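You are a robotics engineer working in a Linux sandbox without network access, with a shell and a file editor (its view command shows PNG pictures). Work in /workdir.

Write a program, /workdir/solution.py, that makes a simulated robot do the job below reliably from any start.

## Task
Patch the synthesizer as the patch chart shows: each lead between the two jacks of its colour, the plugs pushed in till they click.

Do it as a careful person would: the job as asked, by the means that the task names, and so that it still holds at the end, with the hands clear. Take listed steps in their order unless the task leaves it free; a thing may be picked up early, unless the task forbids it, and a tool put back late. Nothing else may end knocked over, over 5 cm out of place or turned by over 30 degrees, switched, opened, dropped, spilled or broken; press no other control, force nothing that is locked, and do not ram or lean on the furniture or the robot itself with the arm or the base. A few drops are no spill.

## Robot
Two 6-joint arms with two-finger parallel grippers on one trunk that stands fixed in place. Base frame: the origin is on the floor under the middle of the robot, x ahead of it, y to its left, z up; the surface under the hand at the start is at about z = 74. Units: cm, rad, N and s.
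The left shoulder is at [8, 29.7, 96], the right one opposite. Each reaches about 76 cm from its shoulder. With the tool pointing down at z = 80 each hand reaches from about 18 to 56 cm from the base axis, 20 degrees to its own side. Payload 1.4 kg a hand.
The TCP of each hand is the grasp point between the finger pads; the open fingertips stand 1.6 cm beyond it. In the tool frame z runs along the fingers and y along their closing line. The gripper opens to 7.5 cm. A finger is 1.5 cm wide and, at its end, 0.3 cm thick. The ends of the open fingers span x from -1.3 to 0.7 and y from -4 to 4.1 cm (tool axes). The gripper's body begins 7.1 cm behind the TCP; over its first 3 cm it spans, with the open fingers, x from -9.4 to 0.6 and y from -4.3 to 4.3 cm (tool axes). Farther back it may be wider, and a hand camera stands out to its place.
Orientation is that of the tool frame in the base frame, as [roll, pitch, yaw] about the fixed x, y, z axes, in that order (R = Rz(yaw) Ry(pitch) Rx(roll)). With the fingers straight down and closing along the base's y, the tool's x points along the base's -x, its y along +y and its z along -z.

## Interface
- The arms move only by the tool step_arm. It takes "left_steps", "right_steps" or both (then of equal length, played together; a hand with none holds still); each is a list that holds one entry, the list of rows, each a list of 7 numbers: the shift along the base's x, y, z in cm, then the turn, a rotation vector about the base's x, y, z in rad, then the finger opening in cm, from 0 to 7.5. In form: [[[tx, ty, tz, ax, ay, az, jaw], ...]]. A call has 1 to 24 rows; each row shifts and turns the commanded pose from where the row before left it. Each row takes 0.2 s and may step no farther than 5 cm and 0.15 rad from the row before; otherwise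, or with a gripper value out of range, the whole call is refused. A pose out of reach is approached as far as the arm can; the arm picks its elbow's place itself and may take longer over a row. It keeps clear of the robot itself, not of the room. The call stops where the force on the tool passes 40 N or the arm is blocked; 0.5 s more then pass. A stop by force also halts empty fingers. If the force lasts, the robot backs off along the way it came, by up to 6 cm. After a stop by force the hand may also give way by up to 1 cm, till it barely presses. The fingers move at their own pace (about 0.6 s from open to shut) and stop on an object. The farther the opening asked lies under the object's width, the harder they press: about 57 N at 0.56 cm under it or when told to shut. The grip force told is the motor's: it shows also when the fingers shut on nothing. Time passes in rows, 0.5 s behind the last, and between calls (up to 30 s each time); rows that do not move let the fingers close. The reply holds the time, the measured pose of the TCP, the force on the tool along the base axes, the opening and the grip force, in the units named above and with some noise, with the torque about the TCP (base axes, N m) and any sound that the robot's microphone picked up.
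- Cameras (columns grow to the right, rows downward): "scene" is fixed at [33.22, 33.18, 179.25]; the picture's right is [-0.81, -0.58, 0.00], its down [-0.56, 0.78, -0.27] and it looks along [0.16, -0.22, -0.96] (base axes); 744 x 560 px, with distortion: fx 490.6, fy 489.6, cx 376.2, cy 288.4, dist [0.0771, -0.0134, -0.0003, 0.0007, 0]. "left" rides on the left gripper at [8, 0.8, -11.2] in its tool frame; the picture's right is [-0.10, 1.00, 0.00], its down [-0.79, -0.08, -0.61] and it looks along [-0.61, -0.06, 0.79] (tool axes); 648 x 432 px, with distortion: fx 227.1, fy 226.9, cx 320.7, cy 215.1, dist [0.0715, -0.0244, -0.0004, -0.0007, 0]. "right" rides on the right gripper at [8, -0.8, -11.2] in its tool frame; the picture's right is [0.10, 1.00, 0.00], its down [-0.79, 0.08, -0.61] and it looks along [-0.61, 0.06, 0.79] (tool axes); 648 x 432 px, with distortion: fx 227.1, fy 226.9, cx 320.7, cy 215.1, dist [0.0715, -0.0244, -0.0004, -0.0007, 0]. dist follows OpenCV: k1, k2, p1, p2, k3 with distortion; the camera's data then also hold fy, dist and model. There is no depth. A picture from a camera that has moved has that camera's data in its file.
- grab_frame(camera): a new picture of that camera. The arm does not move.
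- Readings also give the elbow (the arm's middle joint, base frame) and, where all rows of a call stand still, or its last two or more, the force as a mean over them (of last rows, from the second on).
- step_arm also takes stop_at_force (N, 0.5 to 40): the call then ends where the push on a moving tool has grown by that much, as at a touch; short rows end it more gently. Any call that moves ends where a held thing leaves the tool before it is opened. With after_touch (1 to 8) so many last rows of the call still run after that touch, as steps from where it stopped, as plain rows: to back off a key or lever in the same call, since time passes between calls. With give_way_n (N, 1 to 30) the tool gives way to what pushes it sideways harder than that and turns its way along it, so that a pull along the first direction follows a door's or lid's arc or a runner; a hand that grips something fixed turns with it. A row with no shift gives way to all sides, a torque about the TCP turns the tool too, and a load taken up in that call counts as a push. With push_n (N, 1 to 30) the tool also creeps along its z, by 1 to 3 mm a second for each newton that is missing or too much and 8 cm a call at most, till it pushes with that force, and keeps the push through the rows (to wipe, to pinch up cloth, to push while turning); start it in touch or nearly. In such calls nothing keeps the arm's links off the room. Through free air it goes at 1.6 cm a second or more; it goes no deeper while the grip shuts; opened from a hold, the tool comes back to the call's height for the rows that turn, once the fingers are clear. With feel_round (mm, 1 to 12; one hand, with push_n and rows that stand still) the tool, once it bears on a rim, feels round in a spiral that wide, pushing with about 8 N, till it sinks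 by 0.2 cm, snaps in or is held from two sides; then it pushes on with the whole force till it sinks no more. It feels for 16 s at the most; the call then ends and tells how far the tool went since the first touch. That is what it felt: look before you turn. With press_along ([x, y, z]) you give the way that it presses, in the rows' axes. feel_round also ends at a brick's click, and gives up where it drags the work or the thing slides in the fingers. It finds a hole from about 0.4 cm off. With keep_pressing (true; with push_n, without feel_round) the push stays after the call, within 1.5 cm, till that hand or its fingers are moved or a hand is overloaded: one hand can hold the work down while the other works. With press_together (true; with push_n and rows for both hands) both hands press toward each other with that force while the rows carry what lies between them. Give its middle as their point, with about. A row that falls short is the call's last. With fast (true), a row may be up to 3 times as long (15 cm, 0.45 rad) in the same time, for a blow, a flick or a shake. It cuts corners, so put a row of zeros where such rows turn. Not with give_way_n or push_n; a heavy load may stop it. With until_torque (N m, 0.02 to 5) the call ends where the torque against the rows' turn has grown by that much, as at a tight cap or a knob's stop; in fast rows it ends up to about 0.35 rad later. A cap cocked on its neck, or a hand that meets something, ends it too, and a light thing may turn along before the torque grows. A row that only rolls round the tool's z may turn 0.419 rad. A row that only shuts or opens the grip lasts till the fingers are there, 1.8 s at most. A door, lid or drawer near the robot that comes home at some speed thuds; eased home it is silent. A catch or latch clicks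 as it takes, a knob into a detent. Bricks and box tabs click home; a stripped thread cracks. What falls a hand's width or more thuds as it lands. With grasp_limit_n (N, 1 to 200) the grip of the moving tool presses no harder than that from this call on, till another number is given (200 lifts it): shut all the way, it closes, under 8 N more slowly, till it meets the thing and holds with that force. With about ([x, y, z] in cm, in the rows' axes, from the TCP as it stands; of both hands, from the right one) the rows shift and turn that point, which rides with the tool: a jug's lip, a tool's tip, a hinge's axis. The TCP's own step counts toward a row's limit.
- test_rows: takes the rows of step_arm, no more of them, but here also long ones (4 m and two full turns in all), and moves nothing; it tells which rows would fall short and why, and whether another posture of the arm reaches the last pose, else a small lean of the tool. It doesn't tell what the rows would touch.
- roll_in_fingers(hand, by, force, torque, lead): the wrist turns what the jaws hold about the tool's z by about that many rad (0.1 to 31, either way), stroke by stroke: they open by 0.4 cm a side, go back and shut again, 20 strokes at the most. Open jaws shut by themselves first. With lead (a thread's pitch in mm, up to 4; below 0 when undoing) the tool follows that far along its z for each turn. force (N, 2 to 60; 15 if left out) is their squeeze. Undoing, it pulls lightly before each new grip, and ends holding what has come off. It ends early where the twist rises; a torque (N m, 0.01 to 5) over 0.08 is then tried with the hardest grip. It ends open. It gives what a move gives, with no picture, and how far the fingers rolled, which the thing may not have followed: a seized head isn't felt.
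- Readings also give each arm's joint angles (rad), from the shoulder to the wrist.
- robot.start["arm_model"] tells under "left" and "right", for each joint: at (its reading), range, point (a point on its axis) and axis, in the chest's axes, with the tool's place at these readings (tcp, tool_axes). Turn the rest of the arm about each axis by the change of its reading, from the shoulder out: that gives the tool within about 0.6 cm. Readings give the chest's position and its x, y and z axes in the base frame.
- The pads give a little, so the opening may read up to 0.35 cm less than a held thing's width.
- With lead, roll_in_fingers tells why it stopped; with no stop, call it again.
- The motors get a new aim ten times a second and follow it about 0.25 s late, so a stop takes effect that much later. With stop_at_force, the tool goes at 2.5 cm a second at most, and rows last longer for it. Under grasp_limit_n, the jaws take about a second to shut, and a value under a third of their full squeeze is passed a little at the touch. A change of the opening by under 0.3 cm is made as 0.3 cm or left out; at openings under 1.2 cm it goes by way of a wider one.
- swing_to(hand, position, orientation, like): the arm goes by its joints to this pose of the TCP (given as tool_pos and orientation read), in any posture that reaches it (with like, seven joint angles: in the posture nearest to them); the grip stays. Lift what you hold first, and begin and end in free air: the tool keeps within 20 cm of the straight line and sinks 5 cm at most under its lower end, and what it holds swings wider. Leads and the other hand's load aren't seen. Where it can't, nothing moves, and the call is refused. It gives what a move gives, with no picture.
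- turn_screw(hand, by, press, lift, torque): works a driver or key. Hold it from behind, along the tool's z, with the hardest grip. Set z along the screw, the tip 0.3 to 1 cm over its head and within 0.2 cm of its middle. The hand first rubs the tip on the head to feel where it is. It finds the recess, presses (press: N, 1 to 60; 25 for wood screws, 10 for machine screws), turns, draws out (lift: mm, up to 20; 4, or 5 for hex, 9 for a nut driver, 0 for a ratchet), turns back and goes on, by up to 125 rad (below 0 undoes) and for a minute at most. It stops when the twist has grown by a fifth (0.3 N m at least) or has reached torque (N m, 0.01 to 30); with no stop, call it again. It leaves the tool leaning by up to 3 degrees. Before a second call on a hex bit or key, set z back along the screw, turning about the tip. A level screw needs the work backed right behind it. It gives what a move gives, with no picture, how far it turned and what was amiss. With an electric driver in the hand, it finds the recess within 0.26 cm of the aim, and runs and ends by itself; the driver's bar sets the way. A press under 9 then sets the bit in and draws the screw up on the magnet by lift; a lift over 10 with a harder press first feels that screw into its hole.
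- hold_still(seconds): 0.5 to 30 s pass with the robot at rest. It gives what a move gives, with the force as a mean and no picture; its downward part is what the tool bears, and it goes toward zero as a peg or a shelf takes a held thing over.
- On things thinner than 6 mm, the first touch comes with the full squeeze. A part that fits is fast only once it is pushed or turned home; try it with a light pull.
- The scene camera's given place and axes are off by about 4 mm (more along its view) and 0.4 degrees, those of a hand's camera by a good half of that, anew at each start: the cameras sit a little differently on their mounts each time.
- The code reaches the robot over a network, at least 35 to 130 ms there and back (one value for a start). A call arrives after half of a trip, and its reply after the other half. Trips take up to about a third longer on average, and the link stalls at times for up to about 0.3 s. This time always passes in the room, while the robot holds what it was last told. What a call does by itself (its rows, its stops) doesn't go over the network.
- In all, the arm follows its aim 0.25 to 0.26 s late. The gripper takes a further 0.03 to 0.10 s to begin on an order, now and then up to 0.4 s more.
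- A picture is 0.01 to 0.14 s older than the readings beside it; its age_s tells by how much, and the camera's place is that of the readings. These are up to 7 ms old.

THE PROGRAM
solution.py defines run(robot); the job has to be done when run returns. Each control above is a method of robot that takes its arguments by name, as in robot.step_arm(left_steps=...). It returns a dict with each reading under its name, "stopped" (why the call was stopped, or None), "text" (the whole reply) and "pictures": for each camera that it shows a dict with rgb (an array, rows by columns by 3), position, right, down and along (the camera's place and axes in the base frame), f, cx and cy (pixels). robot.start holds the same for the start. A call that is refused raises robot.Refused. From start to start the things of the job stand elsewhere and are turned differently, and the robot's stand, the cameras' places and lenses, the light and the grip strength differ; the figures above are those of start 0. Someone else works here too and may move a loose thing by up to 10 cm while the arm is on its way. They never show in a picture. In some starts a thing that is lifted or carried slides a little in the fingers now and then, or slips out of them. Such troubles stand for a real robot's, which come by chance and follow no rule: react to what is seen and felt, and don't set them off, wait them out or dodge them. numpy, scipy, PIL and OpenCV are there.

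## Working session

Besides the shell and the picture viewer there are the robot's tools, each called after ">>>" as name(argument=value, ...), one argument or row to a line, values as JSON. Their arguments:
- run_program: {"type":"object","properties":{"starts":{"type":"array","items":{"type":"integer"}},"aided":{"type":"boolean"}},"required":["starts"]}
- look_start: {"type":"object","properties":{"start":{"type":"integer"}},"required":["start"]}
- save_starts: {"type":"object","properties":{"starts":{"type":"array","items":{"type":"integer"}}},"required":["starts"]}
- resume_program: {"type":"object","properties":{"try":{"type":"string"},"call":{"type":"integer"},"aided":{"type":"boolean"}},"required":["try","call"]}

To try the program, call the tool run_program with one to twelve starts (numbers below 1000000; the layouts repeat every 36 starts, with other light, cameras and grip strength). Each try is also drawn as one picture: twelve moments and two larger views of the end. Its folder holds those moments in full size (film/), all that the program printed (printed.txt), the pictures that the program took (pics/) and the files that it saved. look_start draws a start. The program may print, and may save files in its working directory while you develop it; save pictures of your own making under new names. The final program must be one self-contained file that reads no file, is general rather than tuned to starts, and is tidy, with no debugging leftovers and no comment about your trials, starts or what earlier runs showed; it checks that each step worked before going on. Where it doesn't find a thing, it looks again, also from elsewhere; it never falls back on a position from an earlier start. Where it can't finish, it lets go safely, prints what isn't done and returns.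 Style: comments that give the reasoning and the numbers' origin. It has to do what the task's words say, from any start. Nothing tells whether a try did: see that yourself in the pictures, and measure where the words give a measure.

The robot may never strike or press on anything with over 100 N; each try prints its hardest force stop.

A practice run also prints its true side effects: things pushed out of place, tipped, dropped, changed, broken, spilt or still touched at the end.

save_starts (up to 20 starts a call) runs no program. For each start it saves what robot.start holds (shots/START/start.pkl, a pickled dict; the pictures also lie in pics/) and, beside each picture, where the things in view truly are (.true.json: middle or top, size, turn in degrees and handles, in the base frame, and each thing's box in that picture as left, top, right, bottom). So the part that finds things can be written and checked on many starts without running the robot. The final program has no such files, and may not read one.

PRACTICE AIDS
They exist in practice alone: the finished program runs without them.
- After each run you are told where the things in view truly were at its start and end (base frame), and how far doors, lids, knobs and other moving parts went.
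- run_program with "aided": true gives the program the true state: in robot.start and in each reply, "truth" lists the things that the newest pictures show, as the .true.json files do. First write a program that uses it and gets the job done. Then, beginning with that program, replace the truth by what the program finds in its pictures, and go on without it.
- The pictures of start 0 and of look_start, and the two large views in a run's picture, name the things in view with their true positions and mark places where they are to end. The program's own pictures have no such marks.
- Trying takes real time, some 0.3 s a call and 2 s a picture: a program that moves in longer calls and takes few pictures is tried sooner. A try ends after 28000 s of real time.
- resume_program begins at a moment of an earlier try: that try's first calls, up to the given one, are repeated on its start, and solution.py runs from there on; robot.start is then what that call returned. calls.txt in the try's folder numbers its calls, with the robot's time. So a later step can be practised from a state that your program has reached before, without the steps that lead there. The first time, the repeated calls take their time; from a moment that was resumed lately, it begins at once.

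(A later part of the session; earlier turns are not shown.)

```bash
cd /workdir && cat src/c_plug.py src/d_chart.py src/d_table.py
```

```text
# ---------------------------------------------------------------- plugs in pictures
# Measured on close pictures: a pin 3 cm long and 0.6 thick, a barrel 3 cm long and 1.4 thick,
# then a tapered sleeve of 1.2 cm.

PIN_LENGTH, TO_MIDDLE, BARREL_RADIUS = 3.0, 4.5, 0.7

# Each lead's chroma (red against green, yellow against blue, in log units) beside the table's.
HUES = {'red': (0.67, 0.46), 'orange': (0.40, 0.74), 'yellow': (0.12, 0.87), 'green': (-0.39, 0.17),
        'blue': (-0.23, -0.60), 'purple': (0.27, -0.37), 'pink': (0.33, 0.02), 'white': (0.03, 0.04)}
TO_TONES = np.array([[1, 1, 1], [1, -1, 0], [1, 1, -2]]) / np.array([[3], [2 ** .5], [6 ** .5]])


class Plug:
    """A plug by the middle of its barrel and the way that its pin points."""

    def __init__(self, middle, way):
        self.middle, self.way = np.asarray(middle, float), unit(way)

    @property
    def tip(self):
        return self.middle + TO_MIDDLE * self.way

    def under(self, pose):
        return Plug(pose.at(self.middle), pose.R @ self.way)

    def frame(self, side):
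        """Origin at the tip, z along the pin, y as near as may be to `side`."""
        x = unit(np.cross(side, self.way))
        return Pose(self.tip, np.array([x, np.cross(self.way, x), self.way]).T)


def tones(rgb):
    """Log brightness and chroma."""
    return cv2.transform(np.log(rgb.astype(np.float32) + 10), TO_TONES)


def hue_of(chroma):
    return min(HUES, key=lambda name: norm(chroma - HUES[name]))


def likeness(tone, colour, ground, strict):
    """From 0 to 1, how much pixels look like the lead; ground is the tone of what lies behind."""
    chroma, hue = tone[..., 1:], np.array(HUES[colour], np.float32)
    if colour == 'white':
        pale = np.clip(2 - np.linalg.norm(chroma - hue, axis=-1) / (0.13 if strict else 0.2), 0, 1)
        return pale * np.clip((tone[..., 0] - ground) / 0.25, 0, 1)
    along = chroma @ hue / (hue @ hue)
    aside = np.abs(chroma @ np.array([-hue[1], hue[0]]) / (hue @ hue)) / np.maximum(along, 0.1)
    return np.clip(along / 0.3 - 1, 0, 1) * np.clip(2 - aside / (0.25 if strict else 0.45), 0, 1)


def probe_weights():
    """Points of a plug's outline and inside as mixes of the pixels of three places on its axis
    (0.3, 3 and 6 cm from the tip) and of steps of 1 cm aside, ahead and ahead as foreshortened."""
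    def mix(s, aside=0., ahead=0., bulge=0., place=1.):
        t = (s - 0.3) / 2.7 if s < 3 else (s - 3) / 3
        share = [1 - t, t, 0] if s < 3 else [0, 1 - t, t]
        return np.outer([place, aside, ahead, bulge], share).ravel()

    rim = [(0.3, 0, 0.3, 0, 0, 1)] * 2    # from the tip, aside, ahead, bulge, normal aside, normal ahead
    for k in (1, -1):
        rim += [(0.3, 0.21 * k, 0.21, 0, 0.7 * k, 0.7)]
        rim += [(s, 0.3 * k, 0, 0, k, 0) for s in (0.5, 1., 1.5, 2.1)]
        rim += [(3., a * k, 0, (0.49 - a * a) ** .5, 0.2 * k, 1) for a in (0.42, 0.52)]
        rim += [(s, 0.7 * k, 0, 0, k, 0) for s in (3.2, 3.6, 4.1, 4.6, 5.2, 5.8)]
        rim += [(6., a * k, 0, -(0.49 - a * a) ** .5, 0.2 * k, -1) for a in (0.52, 0.58)]
        rim += [(7., 0.32 * k, 0, 0, k, 0)]
    fill = [(s, a, 1) for s in (3.3, 4.1, 4.9, 5.7) for a in (-0.45, 0, 0.45)] + [(6.7, 0, 1), (7.3, 0, 1)]
    fill += [(s, a, -1) for s in (3.3, 4.5, 5.7) for a in (-1.05, 1.05)]
    fill += [(s, 0, -2) for s in (0.6, 1.2, 1.8)] + [(7.2, a, -1) for a in (-0.7, 0.7)]
    return (np.array([r[0] for r in rim]), np.array([mix(*r[:4]) for r in rim]),
            np.array([mix(r[0], r[4], r[5], place=0) for r in rim]),
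            np.array([f[0] for f in fill]), np.array([mix(*f[:2]) for f in fill]), np.array([f[2] for f in fill]))


RIM_AT, RIM, RIM_NORMAL, FILL_AT, FILL, FILL_SIGN = probe_weights()


def probe(image, uv):
    uv = np.clip(uv, -9, 9999).astype(np.float32)
    return cv2.remap(image, uv[..., 0], uv[..., 1], cv2.INTER_LINEAR, borderMode=cv2.BORDER_REPLICATE)


class Sight:
    """Rates poses of a plug on one picture, by the edges along its outline and by its colour.
    `shown` is the stretch of the plug, in cm from its tip, that no fingers hide."""

    def __init__(self, view, colour, near, shown=(0, 8), strict=False):
        self.view = view
        self.scale = view.f[0] / max(view.pose.local(near)[2], 3)
        self.tone = tones(cv2.GaussianBlur(view.rgb, (0, 0), 0.6)) - np.float32([0, *view.grey])
        self.sharp = self.tone * np.float32([1, 1.3, 1.3])
        self.soft = cv2.GaussianBlur(self.sharp, (0, 0), max(0.6, 0.12 * self.scale))
        ring = near + 3 * np.array([view.pose.R @ level(a) for a in np.arange(0, 6.2, 0.2)])
        ground = np.percentile(probe(self.tone, view.pixel(ring[None]))[0, :, 0], 60)
        self.like = likeness(self.tone, colour, ground, strict).astype(np.float32)
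        self.rim = (RIM_AT >= shown[0]) & (RIM_AT <= shown[1])
        self.fill = (FILL_AT >= shown[0]) & (FILL_AT <= shown[1])

    def anchors(self, middles, ways):
        axis = middles[:, None] + ways[:, None] * (TO_MIDDLE - np.array([0.3, 3., 6.]))[:, None]
        ray = unit(axis - self.view.pose.p)
        aside = unit(np.cross(ways[:, None], ray))
        at, right, ahead = self.view.pixel(np.stack([axis, axis + 0.5 * aside, axis + 0.5 * np.cross(ray, aside)]))
        slant = np.abs((ray * ways[:, None]).sum(-1, keepdims=True))
        return np.concatenate([at, 2 * (right - at), 2 * (ahead - at), 2 * (ahead - at) * slant], 1)

    def parts(self, middles, ways, fine=True):
        anchors = self.anchors(middles, ways)
        reach = max(0.9 / self.scale, 0.07) if fine else max(1.2 / self.scale, 0.2)
        image = self.sharp if fine else self.soft
        inner, outer = (probe(image, (RIM + k * reach * RIM_NORMAL)[self.rim] @ anchors) for k in (-1, 1))
        edges = np.sqrt(np.minimum(np.linalg.norm(inner - outer, axis=-1), 0.7))
        like, sign = probe(self.like, FILL[self.fill] @ anchors), FILL_SIGN[self.fill]
        return edges, like @ (sign / (sign > 0).sum())

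    def rate(self, middles, ways, fine=True):
        edges, colour = self.parts(middles, ways, fine)
        return edges.mean(1) + 0.5 * colour

    def chroma(self, plug):
        uv = FILL[FILL_SIGN > 0] @ self.anchors(plug.middle[None], plug.way[None])
        return np.median(probe(self.tone, uv)[0, :, 1:], 0)


def doubts(shift, lean, shift_axes=np.eye(3), lean_axes=np.eye(3)):
    """Standard deviations of a plug's middle (cm) and of its way (rad) along the columns of the axes."""
    return np.block([[shift_axes * shift, np.zeros((3, 3))], [np.zeros((3, 3)), lean_axes * lean]])


def ray_axes(view, point):
    """Axes of which the third runs from the camera to the point."""
    return Plug(point, point - view.pose.p).frame(view.pose.R[:, 0]).R


def fit_plug(sights, guess, doubt, tries=5000):
    """The plug's pose that suits all sights and the guess best, and its mean rating. Many poses
    are drawn round the guess; the best are then mixed, which follows the long ridge in depth."""
    rng = np.random.default_rng(0)

    def poses(z):
        x = z @ doubt.T
        return guess.middle + x[:, :3], unit(guess.way + x[:, 3:])

    def merit(z, fine):
        return sum(sight.rate(*poses(z), fine) for sight in sights) - 0.006 * (z ** 2).sum(1)

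    z = rng.normal(size=(tries, 6)) * 1.2
    jitter = np.array([0.3] * 3 + [0.1] * 3) / np.maximum(np.linalg.norm(doubt, axis=0), [0.3] * 3 + [0.1] * 3)
    for k in range(16):
        best = z[np.argsort(-merit(z, k > 4))[:40 if k < 6 else 20]]
        a, b, c = best[rng.integers(len(best), size=(3, 400))]
        z = np.vstack([best, a + (b - c) * rng.uniform(0, 0.9, (400, 1))
                       + rng.normal(size=(400, 6)) * jitter * 0.75 ** k])
    middle, way = poses(best[:5].mean(0, keepdims=True))
    return Plug(middle[0], way[0]), float(np.mean([sight.rate(middle, way)[0] for sight in sights]))


# ---------------------------------------------------------------- the chart
# Chart frame: origin amid the card's lower edge, x up the card, y to the left. As measured on
# rectified pictures, the card is 30 by 42 cm, leans at 60 degrees and draws the jacks as discs
# of 2 cm, 6.52 by 4.45 cm apart.

CARD_TOP, CARD_HALF, CARD_LEAN = 30., 21., rad(60)


def disc_place(jack):
    return np.array([17.1 + 4.45 * (1 - jack[1]), 6.52 * (2.5 - jack[0]), 0.])


def chart_drawing(scale):
    """The card without its colours: a grey field in columns, the discs' rims and holes, the key."""
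    k = 20
    image = np.full((int((CARD_TOP + 2) * k), int((2 * CARD_HALF + 2) * k)), 125, np.uint8)

    def box(x0, x1, y0, y1, grey):
        cv2.rectangle(image, px(x0, y0), px(x1, y1), grey, -1)

    def px(x, y):
        return int(round((CARD_HALF + 1 - y) * k - .5)), int(round((CARD_TOP + 1 - x) * k - .5))

    box(0, CARD_TOP, -CARD_HALF, CARD_HALF, 200)
    box(27.6, 29.4, -7.8, 19.6, 110)
    box(8.9, 27.1, -19.7, 19.7, 160)
    for x in (1.7, 3.6, 5.45, 7.3):
        for y in (18.85, -1.25):
            box(x - 0.7, x + 0.7, y - 1, y + 1, 100)
            box(x - 0.45, x + 0.45, y - 15, y - 1.5, 120)
    for col, row in GRID:
        x, y, _ = disc_place((col, row))
        word = 0.3 * len(LABELS[row][col])
        cv2.circle(image, px(x, y), k, 100, -1)
        cv2.circle(image, px(x, y), int(0.35 * k), 40, -1)
        box(x - 1.95, x - 1.3, y - word, y + word, 110)
        if row == 0:
            box(24.9, 26.1, y - 2.1, y + 2.1, 100)
    return cv2.resize(image, None, fx=scale / k, fy=scale / k, interpolation=cv2.INTER_AREA)


def search_chart(view, panel):
    """The chart behind the synthesizer: correlation and pose."""
    grey = cv2.GaussianBlur(cv2.cvtColor(view.rgb, cv2.COLOR_RGB2GRAY), (0, 0), 0.7)

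    def trial(foot, yaw, scale, template):
        frame = Pose(foot, rot_z(yaw) @ rot_y(-CARD_LEAN))
        image = view.plan(frame, (CARD_TOP + 3.5, CARD_HALF + 21), (CARD_TOP + 7, 2 * CARD_HALF + 42), scale, grey)
        score, row, col = best_match(detail(image, 0.6, 1.5 * scale), template)
        return score, yaw, Pose(frame.at([2.5 - row / scale, 20 - col / scale, 0]), frame.R)

    template = detail(chart_drawing(2), 0.7, 3)
    best = max((trial([x, panel.p[1], TABLE], yaw, 2, template) for x in np.arange(panel.p[0] + 10, 82, 2)
                for yaw in rad(np.arange(-32, 33, 4))), key=lambda found: found[0])
    template = detail(chart_drawing(4), 0.8, 6)
    for step in (1, 0.5, 0.25):
        _, yaw, pose = best
        best = max((trial([pose.p[0] + dx * step, pose.p[1], TABLE], yaw + rad(dy) * step, 4, template)
                    for dx in (-1, 0, 1) for dy in (-2, 0, 2)), key=lambda found: found[0])
    return best[0], best[2]


def read_chart(view, chart):
    """{colour: its two jacks}, or None unless each colour on the card marks just two discs."""
    tone = tones(view.rgb)
    ring = np.array([0.62 * level(a) for a in np.arange(16) * np.pi / 8])
    marked = {}
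    for jack in GRID:
        uv = view.pixel(chart.at(disc_place(jack) + np.vstack([ring, 2.6 * ring])))
        if not view.inside(uv).all():
            return None
        inner, outer = probe(tone, uv[None])[0].reshape(2, -1, 3)
        # The grey field round a disc is its white balance; unused discs are grey, too.
        disc = np.median(inner, 0) - np.percentile(outer, [70, 50, 50], axis=0).diagonal()
        colour = hue_of(disc[1:] + HUES['white'])
        if colour != 'white' or disc[0] > 0.045:
            marked.setdefault(colour, []).append(jack)
    return marked if marked and all(len(jacks) == 2 for jacks in marked.values()) else None


# ---------------------------------------------------------------- leads on the table

LYING = TABLE + BARREL_RADIUS


def table_chroma(view, panel):
    """The chroma of the bare table beside the synthesizer: the camera's white balance."""
    x, y = np.mgrid[-14:16:0.5, -30:30:0.5]
    beside = (np.abs(y) > HALF + 1) | (x < NEAR - 1)
    uv = view.pixel(panel.at(np.stack([x[beside], y[beside], np.full(beside.sum(), TABLE - PANEL_Z)], -1)))
    tone = probe(tones(cv2.GaussianBlur(view.rgb, (0, 0), 1)), uv[view.inside(uv)][None])[0]
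    tone = tone[tone[:, 0] > np.percentile(tone[:, 0], 60) - 0.5]    # not the fingers, not the floor
    return np.median(tone[:, 1:], 0)


def finger_corners(jaw, side):
    """One finger's corners in the tool frame, from the robot's description and its outline in pictures."""
    return np.array([[x, side * (jaw / 2 + y), z] for z, thick, wide in ((1.6, 0.3, -0.5), (-6.4, 3., -9.4))
                     for x in (0.65, wide) for y in (0, thick)])


def outlines(view, panel, chart):
    """A mask of the pixels that the synthesizer, the chart and the camera's own gripper take up."""
    mask = np.zeros(view.rgb.shape[:2], np.uint8)
    bodies = [panel.at([[x, y, z] for x in (NEAR, FAR) for y in (-HALF, HALF) for z in (0, TABLE - PANEL_Z)]),
              chart.at([[x, y * (CARD_HALF + 1.5), 0] for x in (-1, CARD_TOP + 1) for y in (-1, 1)])]
    if view.hand:
        plate = [[x, y, z] for x in (0.6, -9.4) for y in (-5, 5) for z in (-6.4, -12)]
        bodies += [view.tool.at(part) for part in (finger_corners(view.jaw, 1), finger_corners(view.jaw, -1), plate)]
    for corners in bodies:
        edges = np.array([a + (b - a) * t for a in corners for b in corners for t in (0, 0.17, 0.33, 0.5)])
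        edges = edges[view.pose.local(edges)[:, 2] > 3]
        if len(edges):
            cv2.fillConvexPoly(mask, cv2.convexHull(np.int32(view.pixel(edges))), 1)
    return mask


def lying_plugs(view, colour, centre, size, hidden, height=LYING):
    """Plugs of that colour that lie level within a square round the centre: (rating, plug), best first."""
    scale, corner = 4, centre[:2] + size / 2
    ground = Pose([0, 0, height], np.eye(3))
    soft = cv2.GaussianBlur(view.rgb, (0, 0), 0.6)
    tone = tones(view.plan(ground, corner, (size, size), scale, soft)) - np.float32([0, *view.grey])
    around = cv2.medianBlur(np.uint8(np.clip(tone * 40 + [0, 128, 128], 0, 255)), 21)
    around = (around.astype(np.float32) - np.float32([0, 128, 128])) / 40
    like = likeness(tone, colour, around[..., 0], True).astype(np.float32)
    blob = cv2.GaussianBlur(like, (0, 0), 0.45 * scale) - cv2.GaussianBlur(like, (0, 0), 1.5 * scale)
    blob *= view.plan(ground, corner, (size, size), scale, 1 - hidden)
    rows, cols = np.nonzero((blob == cv2.dilate(blob, np.ones((7, 7)))) & (blob > 0.25))
    found = []
    for k in np.argsort(-blob[rows, cols])[:10]:
        spot = np.r_[corner - (np.array([rows[k], cols[k]]) + .5) / scale, height]
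        if any(norm(spot - plug.middle) < 1.9 for _, plug in found):
            continue
        sight = Sight(view, colour, spot, strict=True)
        ways = np.repeat([level(a) for a in np.arange(32) * np.pi / 16], 9, 0)
        middles = spot + ways * np.tile(np.linspace(-1.6, 1.6, 9), 32)[:, None]
        rough = sight.rate(middles, ways, False)
        if rough.max() < 0.6:
            continue
        first = np.argmax(rough)
        opposite = np.argmax(rough - 9 * (ways @ ways[first] > -0.8))
        plug, rating = max((fit_plug([sight], Plug(middles[n], ways[n]), doubts([0.4, 0.4, 0], [0.2, 0.2, 0]), 300)
                            for n in (first, opposite)), key=lambda fit: fit[1])
        # A plug has one even ground on both sides; floorboards and cardboard have a colour, the table none.
        aside = np.cross(UP, plug.way)
        beside = np.array([[plug.middle + plug.way * a + aside * b for a in range(-2, 6) for b in (-1.5, 1.5)]])
        apart = np.abs(probe(sight.tone, view.pixel(beside))[0] - around[rows[k], cols[k]]) / [0.35, 0.12, 0.12]
        rating -= 0.5 * (apart.max(1) > 1).mean() + np.clip(norm(around[rows[k], cols[k], 1:]) - 0.15, 0, 0.2)
        ends = view.pixel(np.array([plug.middle + plug.way * a for a in (-2.5, 0, 3)]))
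        if hue_of(sight.chroma(plug)) == colour and view.inside(ends).all() and not probe(hidden, ends[None]).any():
            found.append((rating, plug))
    return sorted(found, key=lambda pair: -pair[0])
```

```bash
cd /workdir && cat src/e_rig.py src/f_calib.py src/g_plan.py
```

```text
# ---------------------------------------------------------------- the robot

class Trouble(Exception):
    """A step did not work; the caller sorts things out and tries again."""


class Hand:
    def __init__(self, name, start):
        self.name = name
        self.offsets = np.zeros(6)    # true joint angles minus those read
        self.read(start)
        self.command = self.reading
        self.jaw = 7.5
        self.given_mount = self.reading.inverse() * View(start['pictures'][name]).pose
        self.mount = self.given_mount
        self.plug = None              # the held plug, in the tool frame
        self.hold = None              # how it is held: 'across', 'pin' or 'barrel'

    def read(self, reply):
        n = self.name
        self.reading = Pose(reply[n + '_tool_pos'],
                            Rotation.from_euler('xyz', reply[n + '_orientation']).as_matrix())
        self.width = reply[n + '_grip_width']
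        self.force = np.array(reply.get(n + '_mean force', reply[n + '_ft_force']), float)

    def true(self, reading):
        return forward(self.name, joints(self.name, reading) + self.offsets)[0]

    def angles(self, pose):
        return joints(self.name, pose) - self.offsets

    def leeway(self, pose):
        return leeway(self.angles(pose))

    @property
    def pose(self):
        return self.true(self.reading)

    @property
    def aim(self):
        return self.true(self.command)


def pace(rows, gently):
    """Each row's share of a way, less at the start and the stop."""
    t = (np.arange(rows) + .5) / rows
    speed = np.sin(np.pi * t) ** 2 if gently else np.minimum(1, 4.5 * np.minimum(t, 1 - t))
    return speed / speed.sum()


class Rig:
    """Moves the hands by their true poses and takes pictures with their true camera poses."""

    def __init__(self, robot):
        self.robot = robot
        self.hands = {name: Hand(name, robot.start) for name in SIDE}
        self.scene_pose = View(robot.start['pictures']['scene']).pose
        self.grey = dict.fromkeys(robot.start['pictures'], (0., 0.1))    # each camera's white balance
        self.heard = ''

    def note(self, reply):
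        for hand in self.hands.values():
            hand.read(reply)
        self.heard = str(reply.get('heard', ''))
        self.short = any('out of reach' in key for key in reply)
        self.stopped = reply['stopped']
        return reply

    def send(self, paths, **options):
        """Plays true poses, one a row, for one or both hands. True if all rows were played."""
        count = len(next(iter(paths.values())))
        for first in range(0, count, 24):
            steps = {}
            for hand, path in paths.items():
                rows = []
                for pose in path[first:first + 24]:
                    command = forward(hand.name, hand.angles(pose))[0]
                    step = hand.command.to(command)
                    step *= min(1, 4.95 / max(norm(step[:3]), 1e-9), 0.148 / max(norm(step[3:]), 1e-9))
                    hand.command = hand.command.nudged(step)
                    rows.append([*map(float, step), float(hand.jaw)])
                steps[hand.name + '_steps'] = [rows]
            self.note(self.robot.step_arm(**steps, **options))
            cut = bool(self.stopped or self.short)
            for hand in paths:
                if cut or 'push_n' in options or norm(hand.command.p - hand.reading.p) > 1.5:
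                    hand.command = hand.reading
            if cut:
                return False
        return True

    def move(self, goals, speed=20., straight=True, gently=False, bows=None, **options):
        """Goes to the goals {hand: pose} at a mean speed in cm/s, on straight lines or by the joints,
        bowed aside by bows {hand: shift}. Gently, each call starts and stops smoothly and lasts
        three swings of a hanging plug."""
        ways = {hand: self.way(hand, hand.aim, goal, straight, (bows or {}).get(hand, np.zeros(3)))
                for hand, goal in goals.items()}
        peak, rows = 2. if gently else 1.3, 1
        for way in ways.values():
            poses = [way(t) for t in np.linspace(0, 1, 9)]
            steps = np.array([a.to(b) for a, b in zip(poses, poses[1:])])
            length, swing = 8 * np.linalg.norm(steps.reshape(-1, 2, 3), axis=2).max(0)
            rows = max(rows, int(np.ceil(max(length / (0.2 * speed), peak * length / 4.8, peak * swing / 0.14))))
        calls = -(-rows // 24)
        rows = max(-(-rows // calls), 18 if gently else 1)
        shares = np.cumsum(pace(rows, gently))
        return all(self.send({hand: [way((k + t) / calls) for t in shares] for hand, way in ways.items()},
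                             **options) for k in range(calls))

    @staticmethod
    def way(hand, start, goal, straight, bow):
        """The pose at each share of the way: on a line where the arm can follow it, else by the joints."""
        if hand.leeway(goal) < 0.01:
            raise Trouble(f'the {hand.name} hand cannot reach {np.round(goal.p)}')
        step = start.to(goal)
        a, b = joints(hand.name, start), joints(hand.name, goal)

        def line(t):
            return start.nudged(step * t).shifted(4 * t * (1 - t) * bow)

        if straight and all(hand.leeway(line(t)) > 0.01 for t in np.linspace(0.1, 0.9, 9)):
            return line
        return lambda t: forward(hand.name, a + (b - a) * t)[0].shifted(4 * t * (1 - t) * bow)

    def settle(self, hand, goal, within=0.12, tries=2):
        """Friction leaves the hand short of its aim: aims beyond by what is missing."""
        for _ in range(tries):
            error = hand.pose.to(goal)
            if norm(error[:3]) < within:
                break
            self.send({hand: [hand.aim.nudged(0.8 * error)]})

    def grip(self, hand, jaw, **options):
        hand.jaw = jaw
        self.send({hand: [hand.aim] * 2}, **options)

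    def wait(self, seconds):
        self.note(self.robot.hold_still(seconds=float(np.clip(seconds, 0.5, 30))))

    def look(self, hand=None):
        name = hand.name if hand else 'scene'
        view = View(self.robot.grab_frame(camera=name)['pictures'][name])
        view.grey = self.grey[name]
        if hand is None:
            return view.moved(self.scene_pose)
        view.hand, view.jaw = hand, hand.width
        view.reading = view.pose * hand.given_mount.inverse()
        view.tool = hand.true(view.reading)
        return view.moved(view.tool * hand.mount)


# ---------------------------------------------------------------- calibration

def calibrate(rig, panel, sightings):
    """Fits the joints' zero errors, the cameras' mounts and the synthesizer's place to sightings
    (view, points, pixels) of its jacks. Gives the panel's pose and each sighting's misfit in pixels."""
    # The doubts are those that the robot's description gives for joints and cameras.
    arm = np.r_[rad([1.5, 1, 1, 3.5, 3.5, 3.5]), [0.2] * 3, [rad(0.25)] * 3]
    doubt = np.r_[arm, arm, [0.4, 0.4, 0.8], [rad(0.4)] * 3, [3, 3, 0.1, 0.15]]
    scene = View(rig.robot.start['pictures']['scene']).pose
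    hands = list(rig.hands.values())
    angles = [joints(v.hand.name, v.reading) if v.hand else None for v, _, _ in sightings]
    yaw = np.arctan2(panel.R[1, 0], panel.R[0, 0])

    def unpack(z):
        x = z * doubt
        arms = {h: (x[12 * k:12 * k + 6], h.given_mount.nudged(x[12 * k + 6:12 * k + 12]))
                for k, h in enumerate(hands)}
        return arms, scene.nudged(x[24:30]), panel_pose(panel.p[0] + x[30], panel.p[1] + x[31],
                                                        yaw + x[32], PANEL_Z + x[33])

    def errors(z):
        arms, scene_pose, place = unpack(z)
        for (view, points, pixels), q in zip(sightings, angles):
            pose = scene_pose
            if q is not None:
                offsets, mount = arms[view.hand]
                pose = forward(view.hand.name, q + offsets)[0] * mount
            yield view.moved(pose).pixel(place.at(points)) - pixels

    def misfit(z):
        # The play of the joints, about 1 mm, shifts all jacks of a picture alike: 1 pixel.
        parts = [np.r_[((e - e.mean(0)) / 0.6).ravel(), e.mean(0) / (0.8 if q is not None else 0.2)]
                 for e, q in zip(errors(z), angles)]
        return np.concatenate(parts + [z])

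    z = least_squares(misfit, np.zeros(len(doubt)), loss='soft_l1', f_scale=2., max_nfev=25).x
    arms, rig.scene_pose, place = unpack(z)
    for hand in hands:
        hand.offsets, hand.mount = arms[hand]
    return place, [float(np.sqrt((e ** 2).sum(1).mean())) for e in errors(z)]


def viewpoint(hand, target, heading, lean, distance):
    """A tool pose whose camera has the target amid the part of its picture that the gripper leaves
    free, as near as the arm can get to the wished lean and distance."""
    for more in range(0, 12):
        R = tool(bearing(hand.name, target) + heading * (1 - more / 14), rad(lean + 3 * more))
        pose = placed(R, hand.mount.p, target - R @ unit([-0.27, 0, 1]) * (distance + 0.7 * more))
        if hand.leeway(pose) > 0.1 and min(pose.p[2], pose.at(hand.mount.p)[2]) > PANEL_Z + 7:
            return pose
    return None


def parking(hand):
    s = SIDE[hand.name]
    return Pose([12, 50 * s, 100], tool(s * rad(60), rad(15)))


def lookout(hand, x, y, lean):
    """A pose from which the hand's camera, about 40 cm up, overlooks the table."""
    p = np.array([x, y * SIDE[hand.name], 102.])
    poses = [Pose(p, tool(0.3 * bearing(hand.name, p), rad(lean + more))) for more in range(0, 30, 3)]
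    return next((pose for pose in poses if hand.leeway(pose) > 0.1), poses[-1])


def park(rig, *hands):
    away = {hand: parking(hand) for hand in hands or rig.hands.values() if norm(hand.aim.p - parking(hand).p) > 2}
    if away:
        rig.move(away, speed=30, straight=False)


def find_synthesizer(rig):
    """Its rough pose, from the scene camera or else from the hands' cameras."""
    park(rig)
    score, panel = search_panel(rig.look())
    for hand in rig.hands.values():
        for lean in (5, 20):
            if score < 0.55:
                rig.move({hand: lookout(hand, 34, 8, lean)}, straight=False)
                score, panel = max((score, panel), search_panel(rig.look(hand)), key=lambda found: found[0])
        park(rig)
    if score < 0.35:
        raise Trouble('the synthesizer is not to be seen')
    return panel


def survey(rig):
    """Finds the synthesizer and calibrates the arms and the cameras on its jacks."""
    panel = find_synthesizer(rig)
    scene = rig.look()
    seen = fit_panel(scene, panel, (1., 0.005))
    sightings = [(scene,) + seen[1:]] if whole(seen) else []
    rig.grey['scene'] = table_chroma(scene, panel)
    for hand in rig.hands.values():
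        taken = 0
        for heading, lean, distance in ((0, 5, 33), (0, 25, 22), (0.8, 15, 27), (0.5, 50, 30),
                                        (-0.5, 50, 30), (-0.8, 15, 27)):
            pose = viewpoint(hand, panel.at([1.5, 0, 0]), heading * SIDE[hand.name], lean, distance)
            if pose is None:
                continue
            rig.move({hand: pose}, speed=30, straight=False)
            view = rig.look(hand)
            seen = fit_panel(view if taken else aim_roughly(view, panel), panel, (2., 0.1))
            if whole(seen) or taken and seen and len(seen[1]) >= 8:
                if not taken:
                    rig.grey[hand.name] = table_chroma(seen[0], panel)
                sightings.append((view,) + seen[1:])
                taken += 1
                panel, misfits = calibrate(rig, panel, sightings)
        park(rig)
        if taken < 3:
            raise Trouble(f'the {hand.name} camera does not make out the jacks')
    log('misfits', np.round(misfits, 1), [len(s[1]) for s in sightings])
    if max(misfits) > 3:
        raise Trouble('the sightings of the synthesizer disagree')
    return panel


# ---------------------------------------------------------------- grips and places
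# A lying plug can only be gripped across, and so it can't be pushed in between its neighbours.
# The hands therefore regrip in the air: while one lets a plug hang by the cable, the other catches
# it by the pin and holds it out, and the first takes it by the barrel, from behind.

Y = np.array([0., 1., 0.])
STATION_X, STATION_Y, STATION_Z = 45., 10., 117.    # a hanging plug's middle, in both arms' reach
CABLE, CABLE_BEND = 27.5, 1.2                       # as measured on hanging leads
SWING_DECAY = 8.                                    # s for a swing to shrink to 1/e


def by_tip(tip, way):
    return Plug(np.asarray(tip) - TO_MIDDLE * unit(way), way)


def pin_grip(slant=rad(27)):
    """The pin's end between the pads; slanted, the barrel stands clear of the widening fingers."""
    return by_tip([0, 0, 0.1], [np.cos(slant), 0, -np.sin(slant)])


def barrel_grip(lean):
    """The barrel's rear in the fingertips. At a lean of 25 degrees the hand is equally narrow
    before and behind the upright plug, and the fingertips end 0.7 cm above the panel."""
    way = np.array([np.sin(lean), 0, np.cos(lean)])
    return by_tip([-0.55, 0, 0] + 5.4 * way, way)


def hanging(plug):
    """Where the other plug's middle hangs when this one is held."""
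    rise = np.arcsin(np.clip(-plug.way[2], -1, 1))
    end = plug.middle - 2.7 * plug.way
    drop = CABLE - CABLE_BEND * (rise + np.pi / 2 + np.cos(rise)) + 2.7
    return end - 2. * plug.way * [1, 1, 0] - drop * UP


def offering(hand):
    """The pose in which the hand lets the free plug hang at the station."""
    spot = np.array([STATION_X, STATION_Y * SIDE[hand.name], STATION_Z])
    R = tool(bearing(hand.name, spot), rad(112))
    return Pose(spot - hanging(hand.plug.under(Pose(np.zeros(3), R))), R)


def facing(hand, point, distance, heading=None):
    """The hand's camera looks at the point from a little below, so that the wall is behind it."""
    heading = bearing(hand.name, point) if heading is None else heading
    R = tool(heading, rad(84))
    return placed(R, hand.mount.p + distance * unit([-0.25, 0, 1]), point)


def handover(taker, holder, place, grip):
    """Poses of both hands for passing the holder's plug to the taker at a place. The hands are
    level and some 120 degrees apart, where their fingers clear each other by about 1 cm."""
    taking = Pose(place, tool(-SIDE[taker.name] * rad(60), rad(80)))
    frame = grip.under(taking).frame(taking.R[:, 1])
    poses = [frame * Pose(np.zeros(3), rot_z(a)) * holder.plug.frame(Y).inverse() for a in rad(np.arange(0, 360, 3))]
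    return taking, min((pose for pose in poses if pose.R[:, 2] @ taking.R[:, 1] * SIDE[holder.name] < 0),
                       key=lambda pose: abs(pose.R[2, 2]))


def upright(hand, plug, tip, heading=None):
    """The pose that stands the held plug upright with its tip there; at the end of the arm's
    reach the plug may lean a little."""
    heading = bearing(hand.name, tip) if heading is None else heading
    lean = np.arctan2(plug.way[0], plug.way[2])
    poses = [placed(tool(heading, lean + rad(more)), plug.tip, tip) for more in range(0, 16)]
    return next((pose for pose in poses if hand.leeway(pose) > 0.1), poses[-1])


def needed_lean(hand, points):
    """The least lean from 25 degrees on at which the hand reaches 5 cm above all these jacks."""
    for lean in rad(np.arange(25, 60)):
        if all(hand.leeway(placed(tool(bearing(hand.name, p), lean), barrel_grip(lean).tip, p + 5 * UP)) > 0.15
               for p in points):
            break
    return lean


def hand_points(jaw):
    """Points on the gripper's outside, in the tool frame: fingers, plate, motor and camera."""
    corners = [finger_corners(jaw, side) for side in (1, -1)]
    fingers = [c[:4] + (c[4:] - c[:4]) * t for c in corners for t in (0, 0.15, 0.3, 0.5, 0.75, 1)]
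    plate = [[x, y, -8.6] for x in (0.6, -4.4, -9.4) for y in (-4.3, 0, 4.3)]
    motor = [[-4.4 + 3.3 * np.cos(a), 3.3 * np.sin(a), z] for a in np.arange(6) for z in (-13, -19)]
    camera = [[x, y, z] for x in (4, 7.2, 10.2) for y in (-2, 2) for z in (-10.6, -13.6)]
    return np.vstack(fingers + [plate, motor, camera])


def box_distance(points, low, high):
    return np.linalg.norm(np.maximum(np.maximum(low - points, points - high), 0), axis=-1).min()


def room_for(points, panel, chart, seated):
    """How far the points are from the synthesizer with its knobs and plugs, and from the chart."""
    local = panel.local(points)
    return min([box_distance(local, [NEAR, -HALF, -6], [FAR, HALF, 0]),
                box_distance(local, [8.5, -13, 0], [FAR, 13, 2.5]),
                box_distance(chart.local(points), [0, -CARD_HALF, -12], [CARD_TOP, CARD_HALF, 0.5])]
               + [box_distance(local - jack_place(jack), [-1, -1, 0], [1, 1, 6]) for jack in seated])


def pick_choices():
    """(cost, skew, lean, its direction from the bearing), cheapest first. A skew between the fingers
    and the plug turns the plug as they shut; a lean gives reach, at about 4 mm a degree."""
    leans = [(0, 0)] + [(lean, aside) for lean in range(5, 46, 5) for aside in (0, -30, 30, -60, 60)]
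    return sorted((((skew / 22) ** 2 + (lean / 20) ** 2, rad(skew), rad(lean), rad(aside))
                   for skew in range(-40, 41, 10) for lean, aside in leans), key=lambda choice: choice[0])


PICK_CHOICES = pick_choices()
PICK_JAW, PICK_BACK = 2.8, 8.


def plan_pick(hand, plug, room):
    """The best grip across a lying plug's barrel: cost and pose; room(points) tells their clearance."""
    points = hand_points(PICK_JAW)
    along = np.arctan2(plug.way[1], plug.way[0])
    for cost, skew, lean, aside in PICK_CHOICES:
        for flip in (np.pi, 0):
            R = turn(np.cross(level(bearing(hand.name, plug.middle) + aside), UP) * lean) @ tool(along + flip + skew, 0)
            pose = placed(R, [0, 0, 1.05], plug.middle)
            # The lowest fingertip comes down to the surface that the plug lies on, no farther.
            under = plug.middle[2] - BARREL_RADIUS - pose.at(hand_points(1.4))[:, 2].min()
            pose = pose.shifted(R[:, 2] * min(under, 0.1) / R[2, 2] * (under > 0))
            if min(hand.leeway(pose), hand.leeway(pose.shifted(-PICK_BACK * R[:, 2]))) < 0.1:
                continue
            body = pose.at(points)
            if body[points[:, 2] < -2, 2].min() > TABLE + 1.5 and room(body) > 1.2:
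                return cost, pose
    return np.inf, None
```

```bash
cd /workdir && cat dbg.py && cat x1.py && cat solution.py
```

```text
import sys,pickle,time,os
sys.path.insert(0,'/workdir')
import numpy as np
np.set_printoptions(precision=2,suppress=True,linewidth=170)
class Wrap:
    """logs every call to log.txt"""
    def __init__(s,robot):
        s.r=robot; s.start=robot.start; s.Refused=robot.Refused; s.n=0; s.f=open('log.txt','w',buffering=1); s.truth=robot.start.get('truth'); s.t=0
        sys.stdout=s.f
    def __getattr__(s,name):
        def f(**kw):
            r=getattr(s.r,name)(**kw); s.n+=1
            if 'truth' in r: s.truth=r['truth']
            if 't' in r:
                s.t=r['t']
                ex={k:v for k,v in r.items() if not any(k.endswith(e) for e in ['tool_pos','orientation','ft_force','wrist_torque','grip_width','grasp_force','joint angles','elbow',"tool's z of",'mean force']) and k not in ('text','t','pictures','truth','chest position','chest axes') and v is not None}
                hs=[h for h in ('left','right') if h+'_steps' in kw] or ['left','right']
                print(f"  #{s.n} {r['t']}",*[f"{h[0]}:{r[h+'_tool_pos']} F{r[h+'_ft_force']} w{r[h+'_grip_width']}" for h in hs],{k:v for k,v in kw.items() if 'steps' not in k} or '',ex or '')
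            else: print(f'  #{s.n}',name,kw)
            return r
        return f
def say(*a): print(*a,file=sys.__stdout__); print(*a)
def save(obj,name): pickle.dump(obj,open(name,'wb'))
def state(rig,robot,name,*more):
    save((robot.n,{n:{k:v for k,v in h.__dict__.items()} for n,h in rig.hands.items()},rig.scene_pose,more),name+'.pkl'); print('STATE',name,robot.n)
def restore(robot,f):
    import core
    n,hs,sp,more=pickle.load(open(f,'rb'))
    rig=object.__new__(core.Rig); rig.robot=robot; rig.scene_pose=sp; rig.hands={}; robot.n=n
    for k,d in hs.items(): h=object.__new__(core.Hand); h.__dict__=d; rig.hands[k]=h
    return (rig,)+more
def precal(rig,k):
    p,hs,rig.scene_pose=pickle.load(open(f'/workdir/cal{k}.pkl','rb'))
    for n,(o,m) in hs.items(): rig.hands[n].offsets,rig.hands[n].mount=o,m
    return p
def plugs(robot,colour):
    return sorted([np.array(t['centre']) for t in robot.truth if t['name']==colour+' plug'],key=lambda c:c[2])
def startno(): return int(os.getcwd().split('start')[-1])
def keep(view,name):
    import cv2
    save((view.pose,{k:v for k,v in view.picture.items()},getattr(view,'reading',None),getattr(getattr(view,'hand',None),'name',None)),name+'.view')
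def getview(f):
    import core
    pose,pic,reading,hand=pickle.load(open(f,'rb')); v=core.View(pic,pose); v.reading=reading; v.handname=hand; return v
def tile(ims,cols,out):
    import cv2
    H=max(i.shape[0] for i in ims); W=max(i.shape[1] for i in ims)
    ims=[cv2.copyMakeBorder(np.ascontiguousarray(i),0,H-i.shape[0],0,W-i.shape[1],0) for i in ims]
    while len(ims)%cols: ims.append(np.zeros_like(ims[0]))
    cv2.imwrite(out,np.vstack([np.hstack(ims[k:k+cols]) for k in range(0,len(ims),cols)])[...,::-1],[1,90])
def draw(im,view,plug,k=1,col=(0,255,255),off=(0,0)):
    import core,cv2
    s=object.__new__(core.Sight); s.view=view
    for u in (core.RIM@s.anchors(plug.middle[None],plug.way[None]))[0]:
        cv2.circle(im,tuple(int(round(x)) for x in ((u-off+.5)*k-.5)*16),8 if k<2 else 14,col,-1,cv2.LINE_AA,4)
def zoom(view,plugs,text='',half=50,k=3):
    import cv2
    c=np.clip(view.pixel(plugs[0].middle+plugs[0].way*0.9),half,np.array(view.rgb.shape[1::-1])-half).astype(int)-half
    im=cv2.resize(view.rgb[c[1]:c[1]+2*half,c[0]:c[0]+2*half],None,fx=k,fy=k,interpolation=cv2.INTER_CUBIC)
    for p,col in zip(plugs,[(0,255,255),(255,255,0),(255,0,0)]): draw(im,view,p,k,col,c)
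    cv2.putText(im,text,(3,12),0,0.42,(255,255,0),1); return im
def loadpic(f):
    import json,cv2
    p=json.load(open(f[:-4]+'.json')); p['rgb']=cv2.imread(f)[...,::-1].copy(); return p
from dbg import *
from core import *
def P(robot): return plugs(robot,'pink')
def pframe(tip,d,y):   # z toward the tip
    d=unit(d); y=unit(y-d*(y@d)); return Pose(tip,np.array([np.cross(y,d),y,d]).T)
Y=np.array([0,1.,0])
PIN=pframe(np.array([0,0,0.1]),[np.cos(rad(25)),0,-np.sin(rad(25))],Y)
dB=np.array([np.sin(rad(25)),0,np.cos(rad(25))])
BAR=pframe(np.array([-0.55,0,0])+5.4*dB,dB,Y)
def catch(rig,robot,H,k=0):
    s=SIDE[H.name]; h=-s*rad(49); H.jaw=5
    rig.look(H); c=P(robot)[0]; tip=c-[0,0,3.6]
    R=tool(h,rad(75)); rig.move({H:placed(R,H.mount.p,tip-level(h)*17+[0,0,0.5])}); rig.look(H); rig.wait(0.5); rig.look(H); say('hang',c,P(robot)[0]); tip=P(robot)[0]-[0,0,3.6]
    g=placed(tool(h,rad(115)),PIN.p,tip)
    rig.move({H:g.shifted(-4*level(h))}); rig.look(H); rig.move({H:g},speed=8); rig.settle(H,g,0.12); rig.look(H); rig.grip(H,0); rig.look(H)
    say('caught',H.width,H.pose.local(P(robot)[0]),PIN.at([0,0,-3.6])); H.plug=PIN; assert 0.2<H.width<0.7
def take_poses(I,H,T,hI,lean=80):
    gI=Pose(T,tool(hI,rad(lean))); F=gI*BAR; best=None
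    for ph in rad(np.arange(0,360,3)):
        gH=F*Pose([0,0,0],rot_z(ph))*H.plug.inverse()
        c=abs(gH.R[2,2])+(gH.R[:,2]@gI.R[:,1]*SIDE[H.name]>0)*9
        if best is None or c<best[0]: best=c,gH
    return gI,best[1],F.R[:,2]
def take(rig,robot,I,H,gI,d):
    I.jaw=3.0
    rig.move({I:gI.shifted(-7*d)}); rig.look(I)
    rig.move({I:gI},speed=6); rig.settle(I,gI,0.12); rig.look(I); say('before',I.pose.local(P(robot)[-1]),BAR.at([0,0,-3.6]))
    rig.grip(I,0); rig.grip(H,3); rig.move({H:H.aim.shifted(-7*H.aim.R[:,2])}); rig.look(H); rig.look(I); say('taken',I.width,I.pose.local(P(robot)[-1])); I.plug=BAR; H.plug=None; assert I.width>1
def over(I,J,hI,h):
    return placed(tool(hI,rad(25)),I.plug.p,J+[0,0,h])
def beside(H,J,hH,z): return Pose(np.r_[(J-15*level(hH))[:2],z],tool(hH,rad(55)))
def servo(rig,I,panel):
    v=rig.look(I); s=fit_panel(v,panel,(0.5,0.02))
    if s is None: say('no panel'); return np.zeros(3)
    true=s[0].pose*I.mount.inverse(); e=true.at(I.plug.p)-I.pose.at(I.plug.p)
    say('servo',len(s[1]),v.pose.to(s[0].pose)*[1,1,1,57,57,57],e); return e
import sys; sys.path.insert(0,'/workdir')
from dbg import *
from core import *
def run(robot):
    k=startno(); robot=Wrap(robot); rig=Rig(robot); L,R=rig.hands['left'],rig.hands['right']; L.jaw=R.jaw=2
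    panel=survey(rig)
    save((panel,{n:(h.offsets,h.mount) for n,h in rig.hands.items()},rig.scene_pose),f'/workdir/cal{k}.pkl')
    keep(rig.look(),f'/workdir/data/{k}_scene')
    for i,(x,y,l) in enumerate(((32,24,0),(42,24,18))):
        rig.move({h:lookout(h,x,y,l) for h in (L,R)},straight=False)
        for h in (L,R): keep(rig.look(h),f'/workdir/data/{k}_{h.name}{i}')
    h=L if panel.p[1]>0 else R; o=R if h is L else L
    rig.move({o:parking(o)},straight=False)
    rig.move({h:Pose(panel.p+[-2,0,28],tool(0,rad(45)))},straight=False); keep(rig.look(h),f'/workdir/data/{k}_chart')
    say(robot.t)
```

View /workdir/start0/pics/000_scene.png

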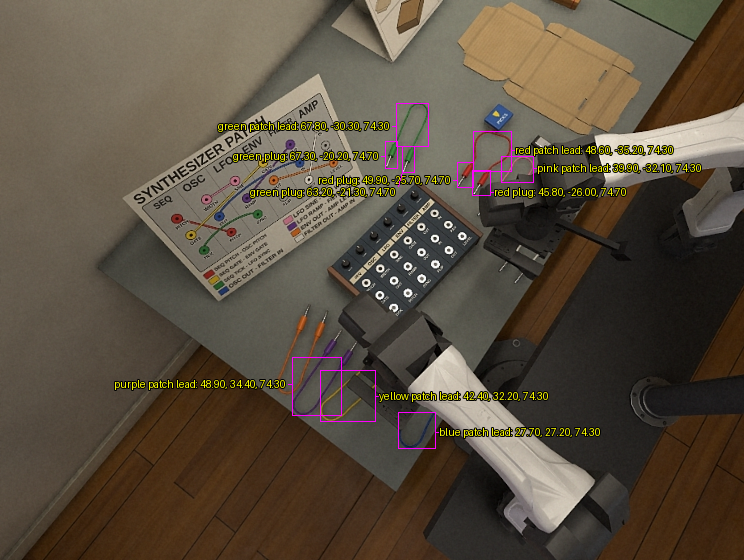

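```bash
cd /workdir && ls runs runs/017* runs/014_start0 old | head -120; cat show.py; cat t14.py; cat t10.py; ls old
```

```text
old:
cal.pkl
cal0.pkl
dev.py
geo.py
kin.py
t1.py
t2.py
t4.py
t5.py
vis.py

runs:
002_start1
004_start0
005_start0
006_start0
007_start0
008_start0
008_start13
008_start5
009_start0
009_start1
010_start0
011_start0
012_start0
013_start0
014_start0
015_start0
016_start0
017_start0
018_start0
018_start1
018_start10
018_start11
018_start2
018_start3
018_start4
018_start5
018_start6
018_start7
018_start8
018_start9
019_start1
019_start10
019_start17
019_start21
019_start25
019_start30
019_start34
019_start4
019_start6
019_start8

runs/014_start0:
both.pkl
calls.txt
film
film.png
log.txt
pics
printed.txt
solution.py
taken.pkl

runs/017_start0:
calls.txt
film
film.png
log.txt
pics
printed.txt
solution.py
taken2.pkl
# show.py out scale cols a.view ...
import sys,cv2,numpy as np
from dbg import *
out,sc,cols=sys.argv[1],float(sys.argv[2]),int(sys.argv[3]); ims=[]
for f in sys.argv[4:]:
    im=cv2.resize(getview(f).rgb[...,::-1],None,fx=sc,fy=sc,interpolation=cv2.INTER_AREA); cv2.putText(im,f.split('/')[-1][:-5],(4,14),0,0.5,(0,255,255),1); ims.append(im)
def tile(ims,cols,out):
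    H=max(i.shape[0] for i in ims); W=max(i.shape[1] for i in ims)
    ims=[cv2.copyMakeBorder(i,0,H-i.shape[0],0,W-i.shape[1],0) for i in ims]
    while len(ims)%cols: ims.append(np.zeros_like(ims[0]))
    cv2.imwrite(out,np.vstack([np.hstack(ims[k:k+cols]) for k in range(0,len(ims),cols)]),[1,90])
tile(ims,cols,out)
from dbg import *
from core import *
from t3 import Rb
T,R=pickle.load(open('data/found.pkl','rb'))
CH=dict(red=((0,0),(1,2)),yellow=((0,1),(3,0)),green=((0,2),(2,2)),blue=((1,1),(4,1)),pink=((1,0),(2,0)),purple=((2,1),(4,0)),orange=((3,1),(5,2)),white=((5,0),(4,2)))
robot=Rb(); robot.start=pickle.load(open('shots/0/start.pkl','rb')); print(list(CH))
for k in sorted({k for k,c in T}):
    rig=Rig(robot); panel=precal(rig,k); chart=pickle.load(open(f'data/{k}_chartpose.pkl','rb')); out=[]; t=time.time()
    for c in CH:
        o=[(*plan_pick(h,p,lambda P:room_for(P,panel,chart,GRID)),h,p) for h in rig.hands.values() for p in T[k,c]]
        cost,g,h,p=min(o,key=lambda a:a[0])
        b=[np.degrees(needed_lean(x,[panel.at(jack_place(j)) for j in CH[c]])) for x in (h,rig.hands[OTHER[h.name]])]
        out.append('   none      ' if g is None else '%s%2.0f,%2.0f,%2.0f|%2.0f '%(h.name[0],np.degrees(np.arccos(-g.R[2,2])),np.degrees(np.arcsin(abs(g.R[2,1]))),np.degrees(np.arcsin(abs(g.R[:,1]@p.way))),b[0]))
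    print('%2d'%k,*out,'%.1f'%(time.time()-t))
from dbg import *
from core import *
import glob
ks=sorted(int(f.split('/')[1].split('_')[0]) for f in glob.glob('data/*_chart.view'))
R={}; bad=[]; good=[]; T={}
t=time.time()
for k in ks[::int(sys.argv[1])]:
    panel=pickle.load(open(f'cal{k}.pkl','rb'))[0]; chart=pickle.load(open(f'data/{k}_chartpose.pkl','rb')); V={}
    for n in ('scene','left0','left1','right0','right1'):
        V[n]=v=getview(f'data/{k}_{n}.view'); v.grey=table_chroma(v,panel); v.hand=v.handname; v.jaw=2; v.tool=v.hand and v.pose*pickle.load(open(f'cal{k}.pkl','rb'))[1][v.hand][1].inverse(); m=outlines(v,panel,chart)
        for c in HUES: R[k,n,c]=lying_plugs(v,c,np.array([46,panel.p[1]]),84,m)
    for c in HUES:
        A=sorted([(r,p,n) for n in V for r,p in R[k,n,c]],key=lambda a:-a[0])
        B=A
        a=B[0][1]; b=next((x[1] for x in B if 2<norm(x[1].middle-a.middle)<7),a); T[k,c]=(a,b)
        for r,p,n in A:
            ok=any(norm(p.middle-q.middle)<5 and p.way@q.way>0.8 for q in (a,b))
            (good if ok else bad).append((r,k,n,c,zoom(V[n],[p],f'{k}{n} {c} {r:.2f}',35,2.6)))
print(time.time()-t)
for c in HUES: print(c,np.percentile([g[0] for g in good if g[3]==c],[0,10,50,100]),np.sort([g[0] for g in bad if g[3]==c])[::-1][:10])
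bad.sort(key=lambda a:-a[0]); good.sort(key=lambda a:a[0])
tile([b[4] for b in bad[:16]],8,'v/a.jpg')
save((T,R),'data/found.pkl')
cal.pkl
cal0.pkl
dev.py
geo.py
kin.py
t1.py
t2.py
t4.py
t5.py
vis.py
```

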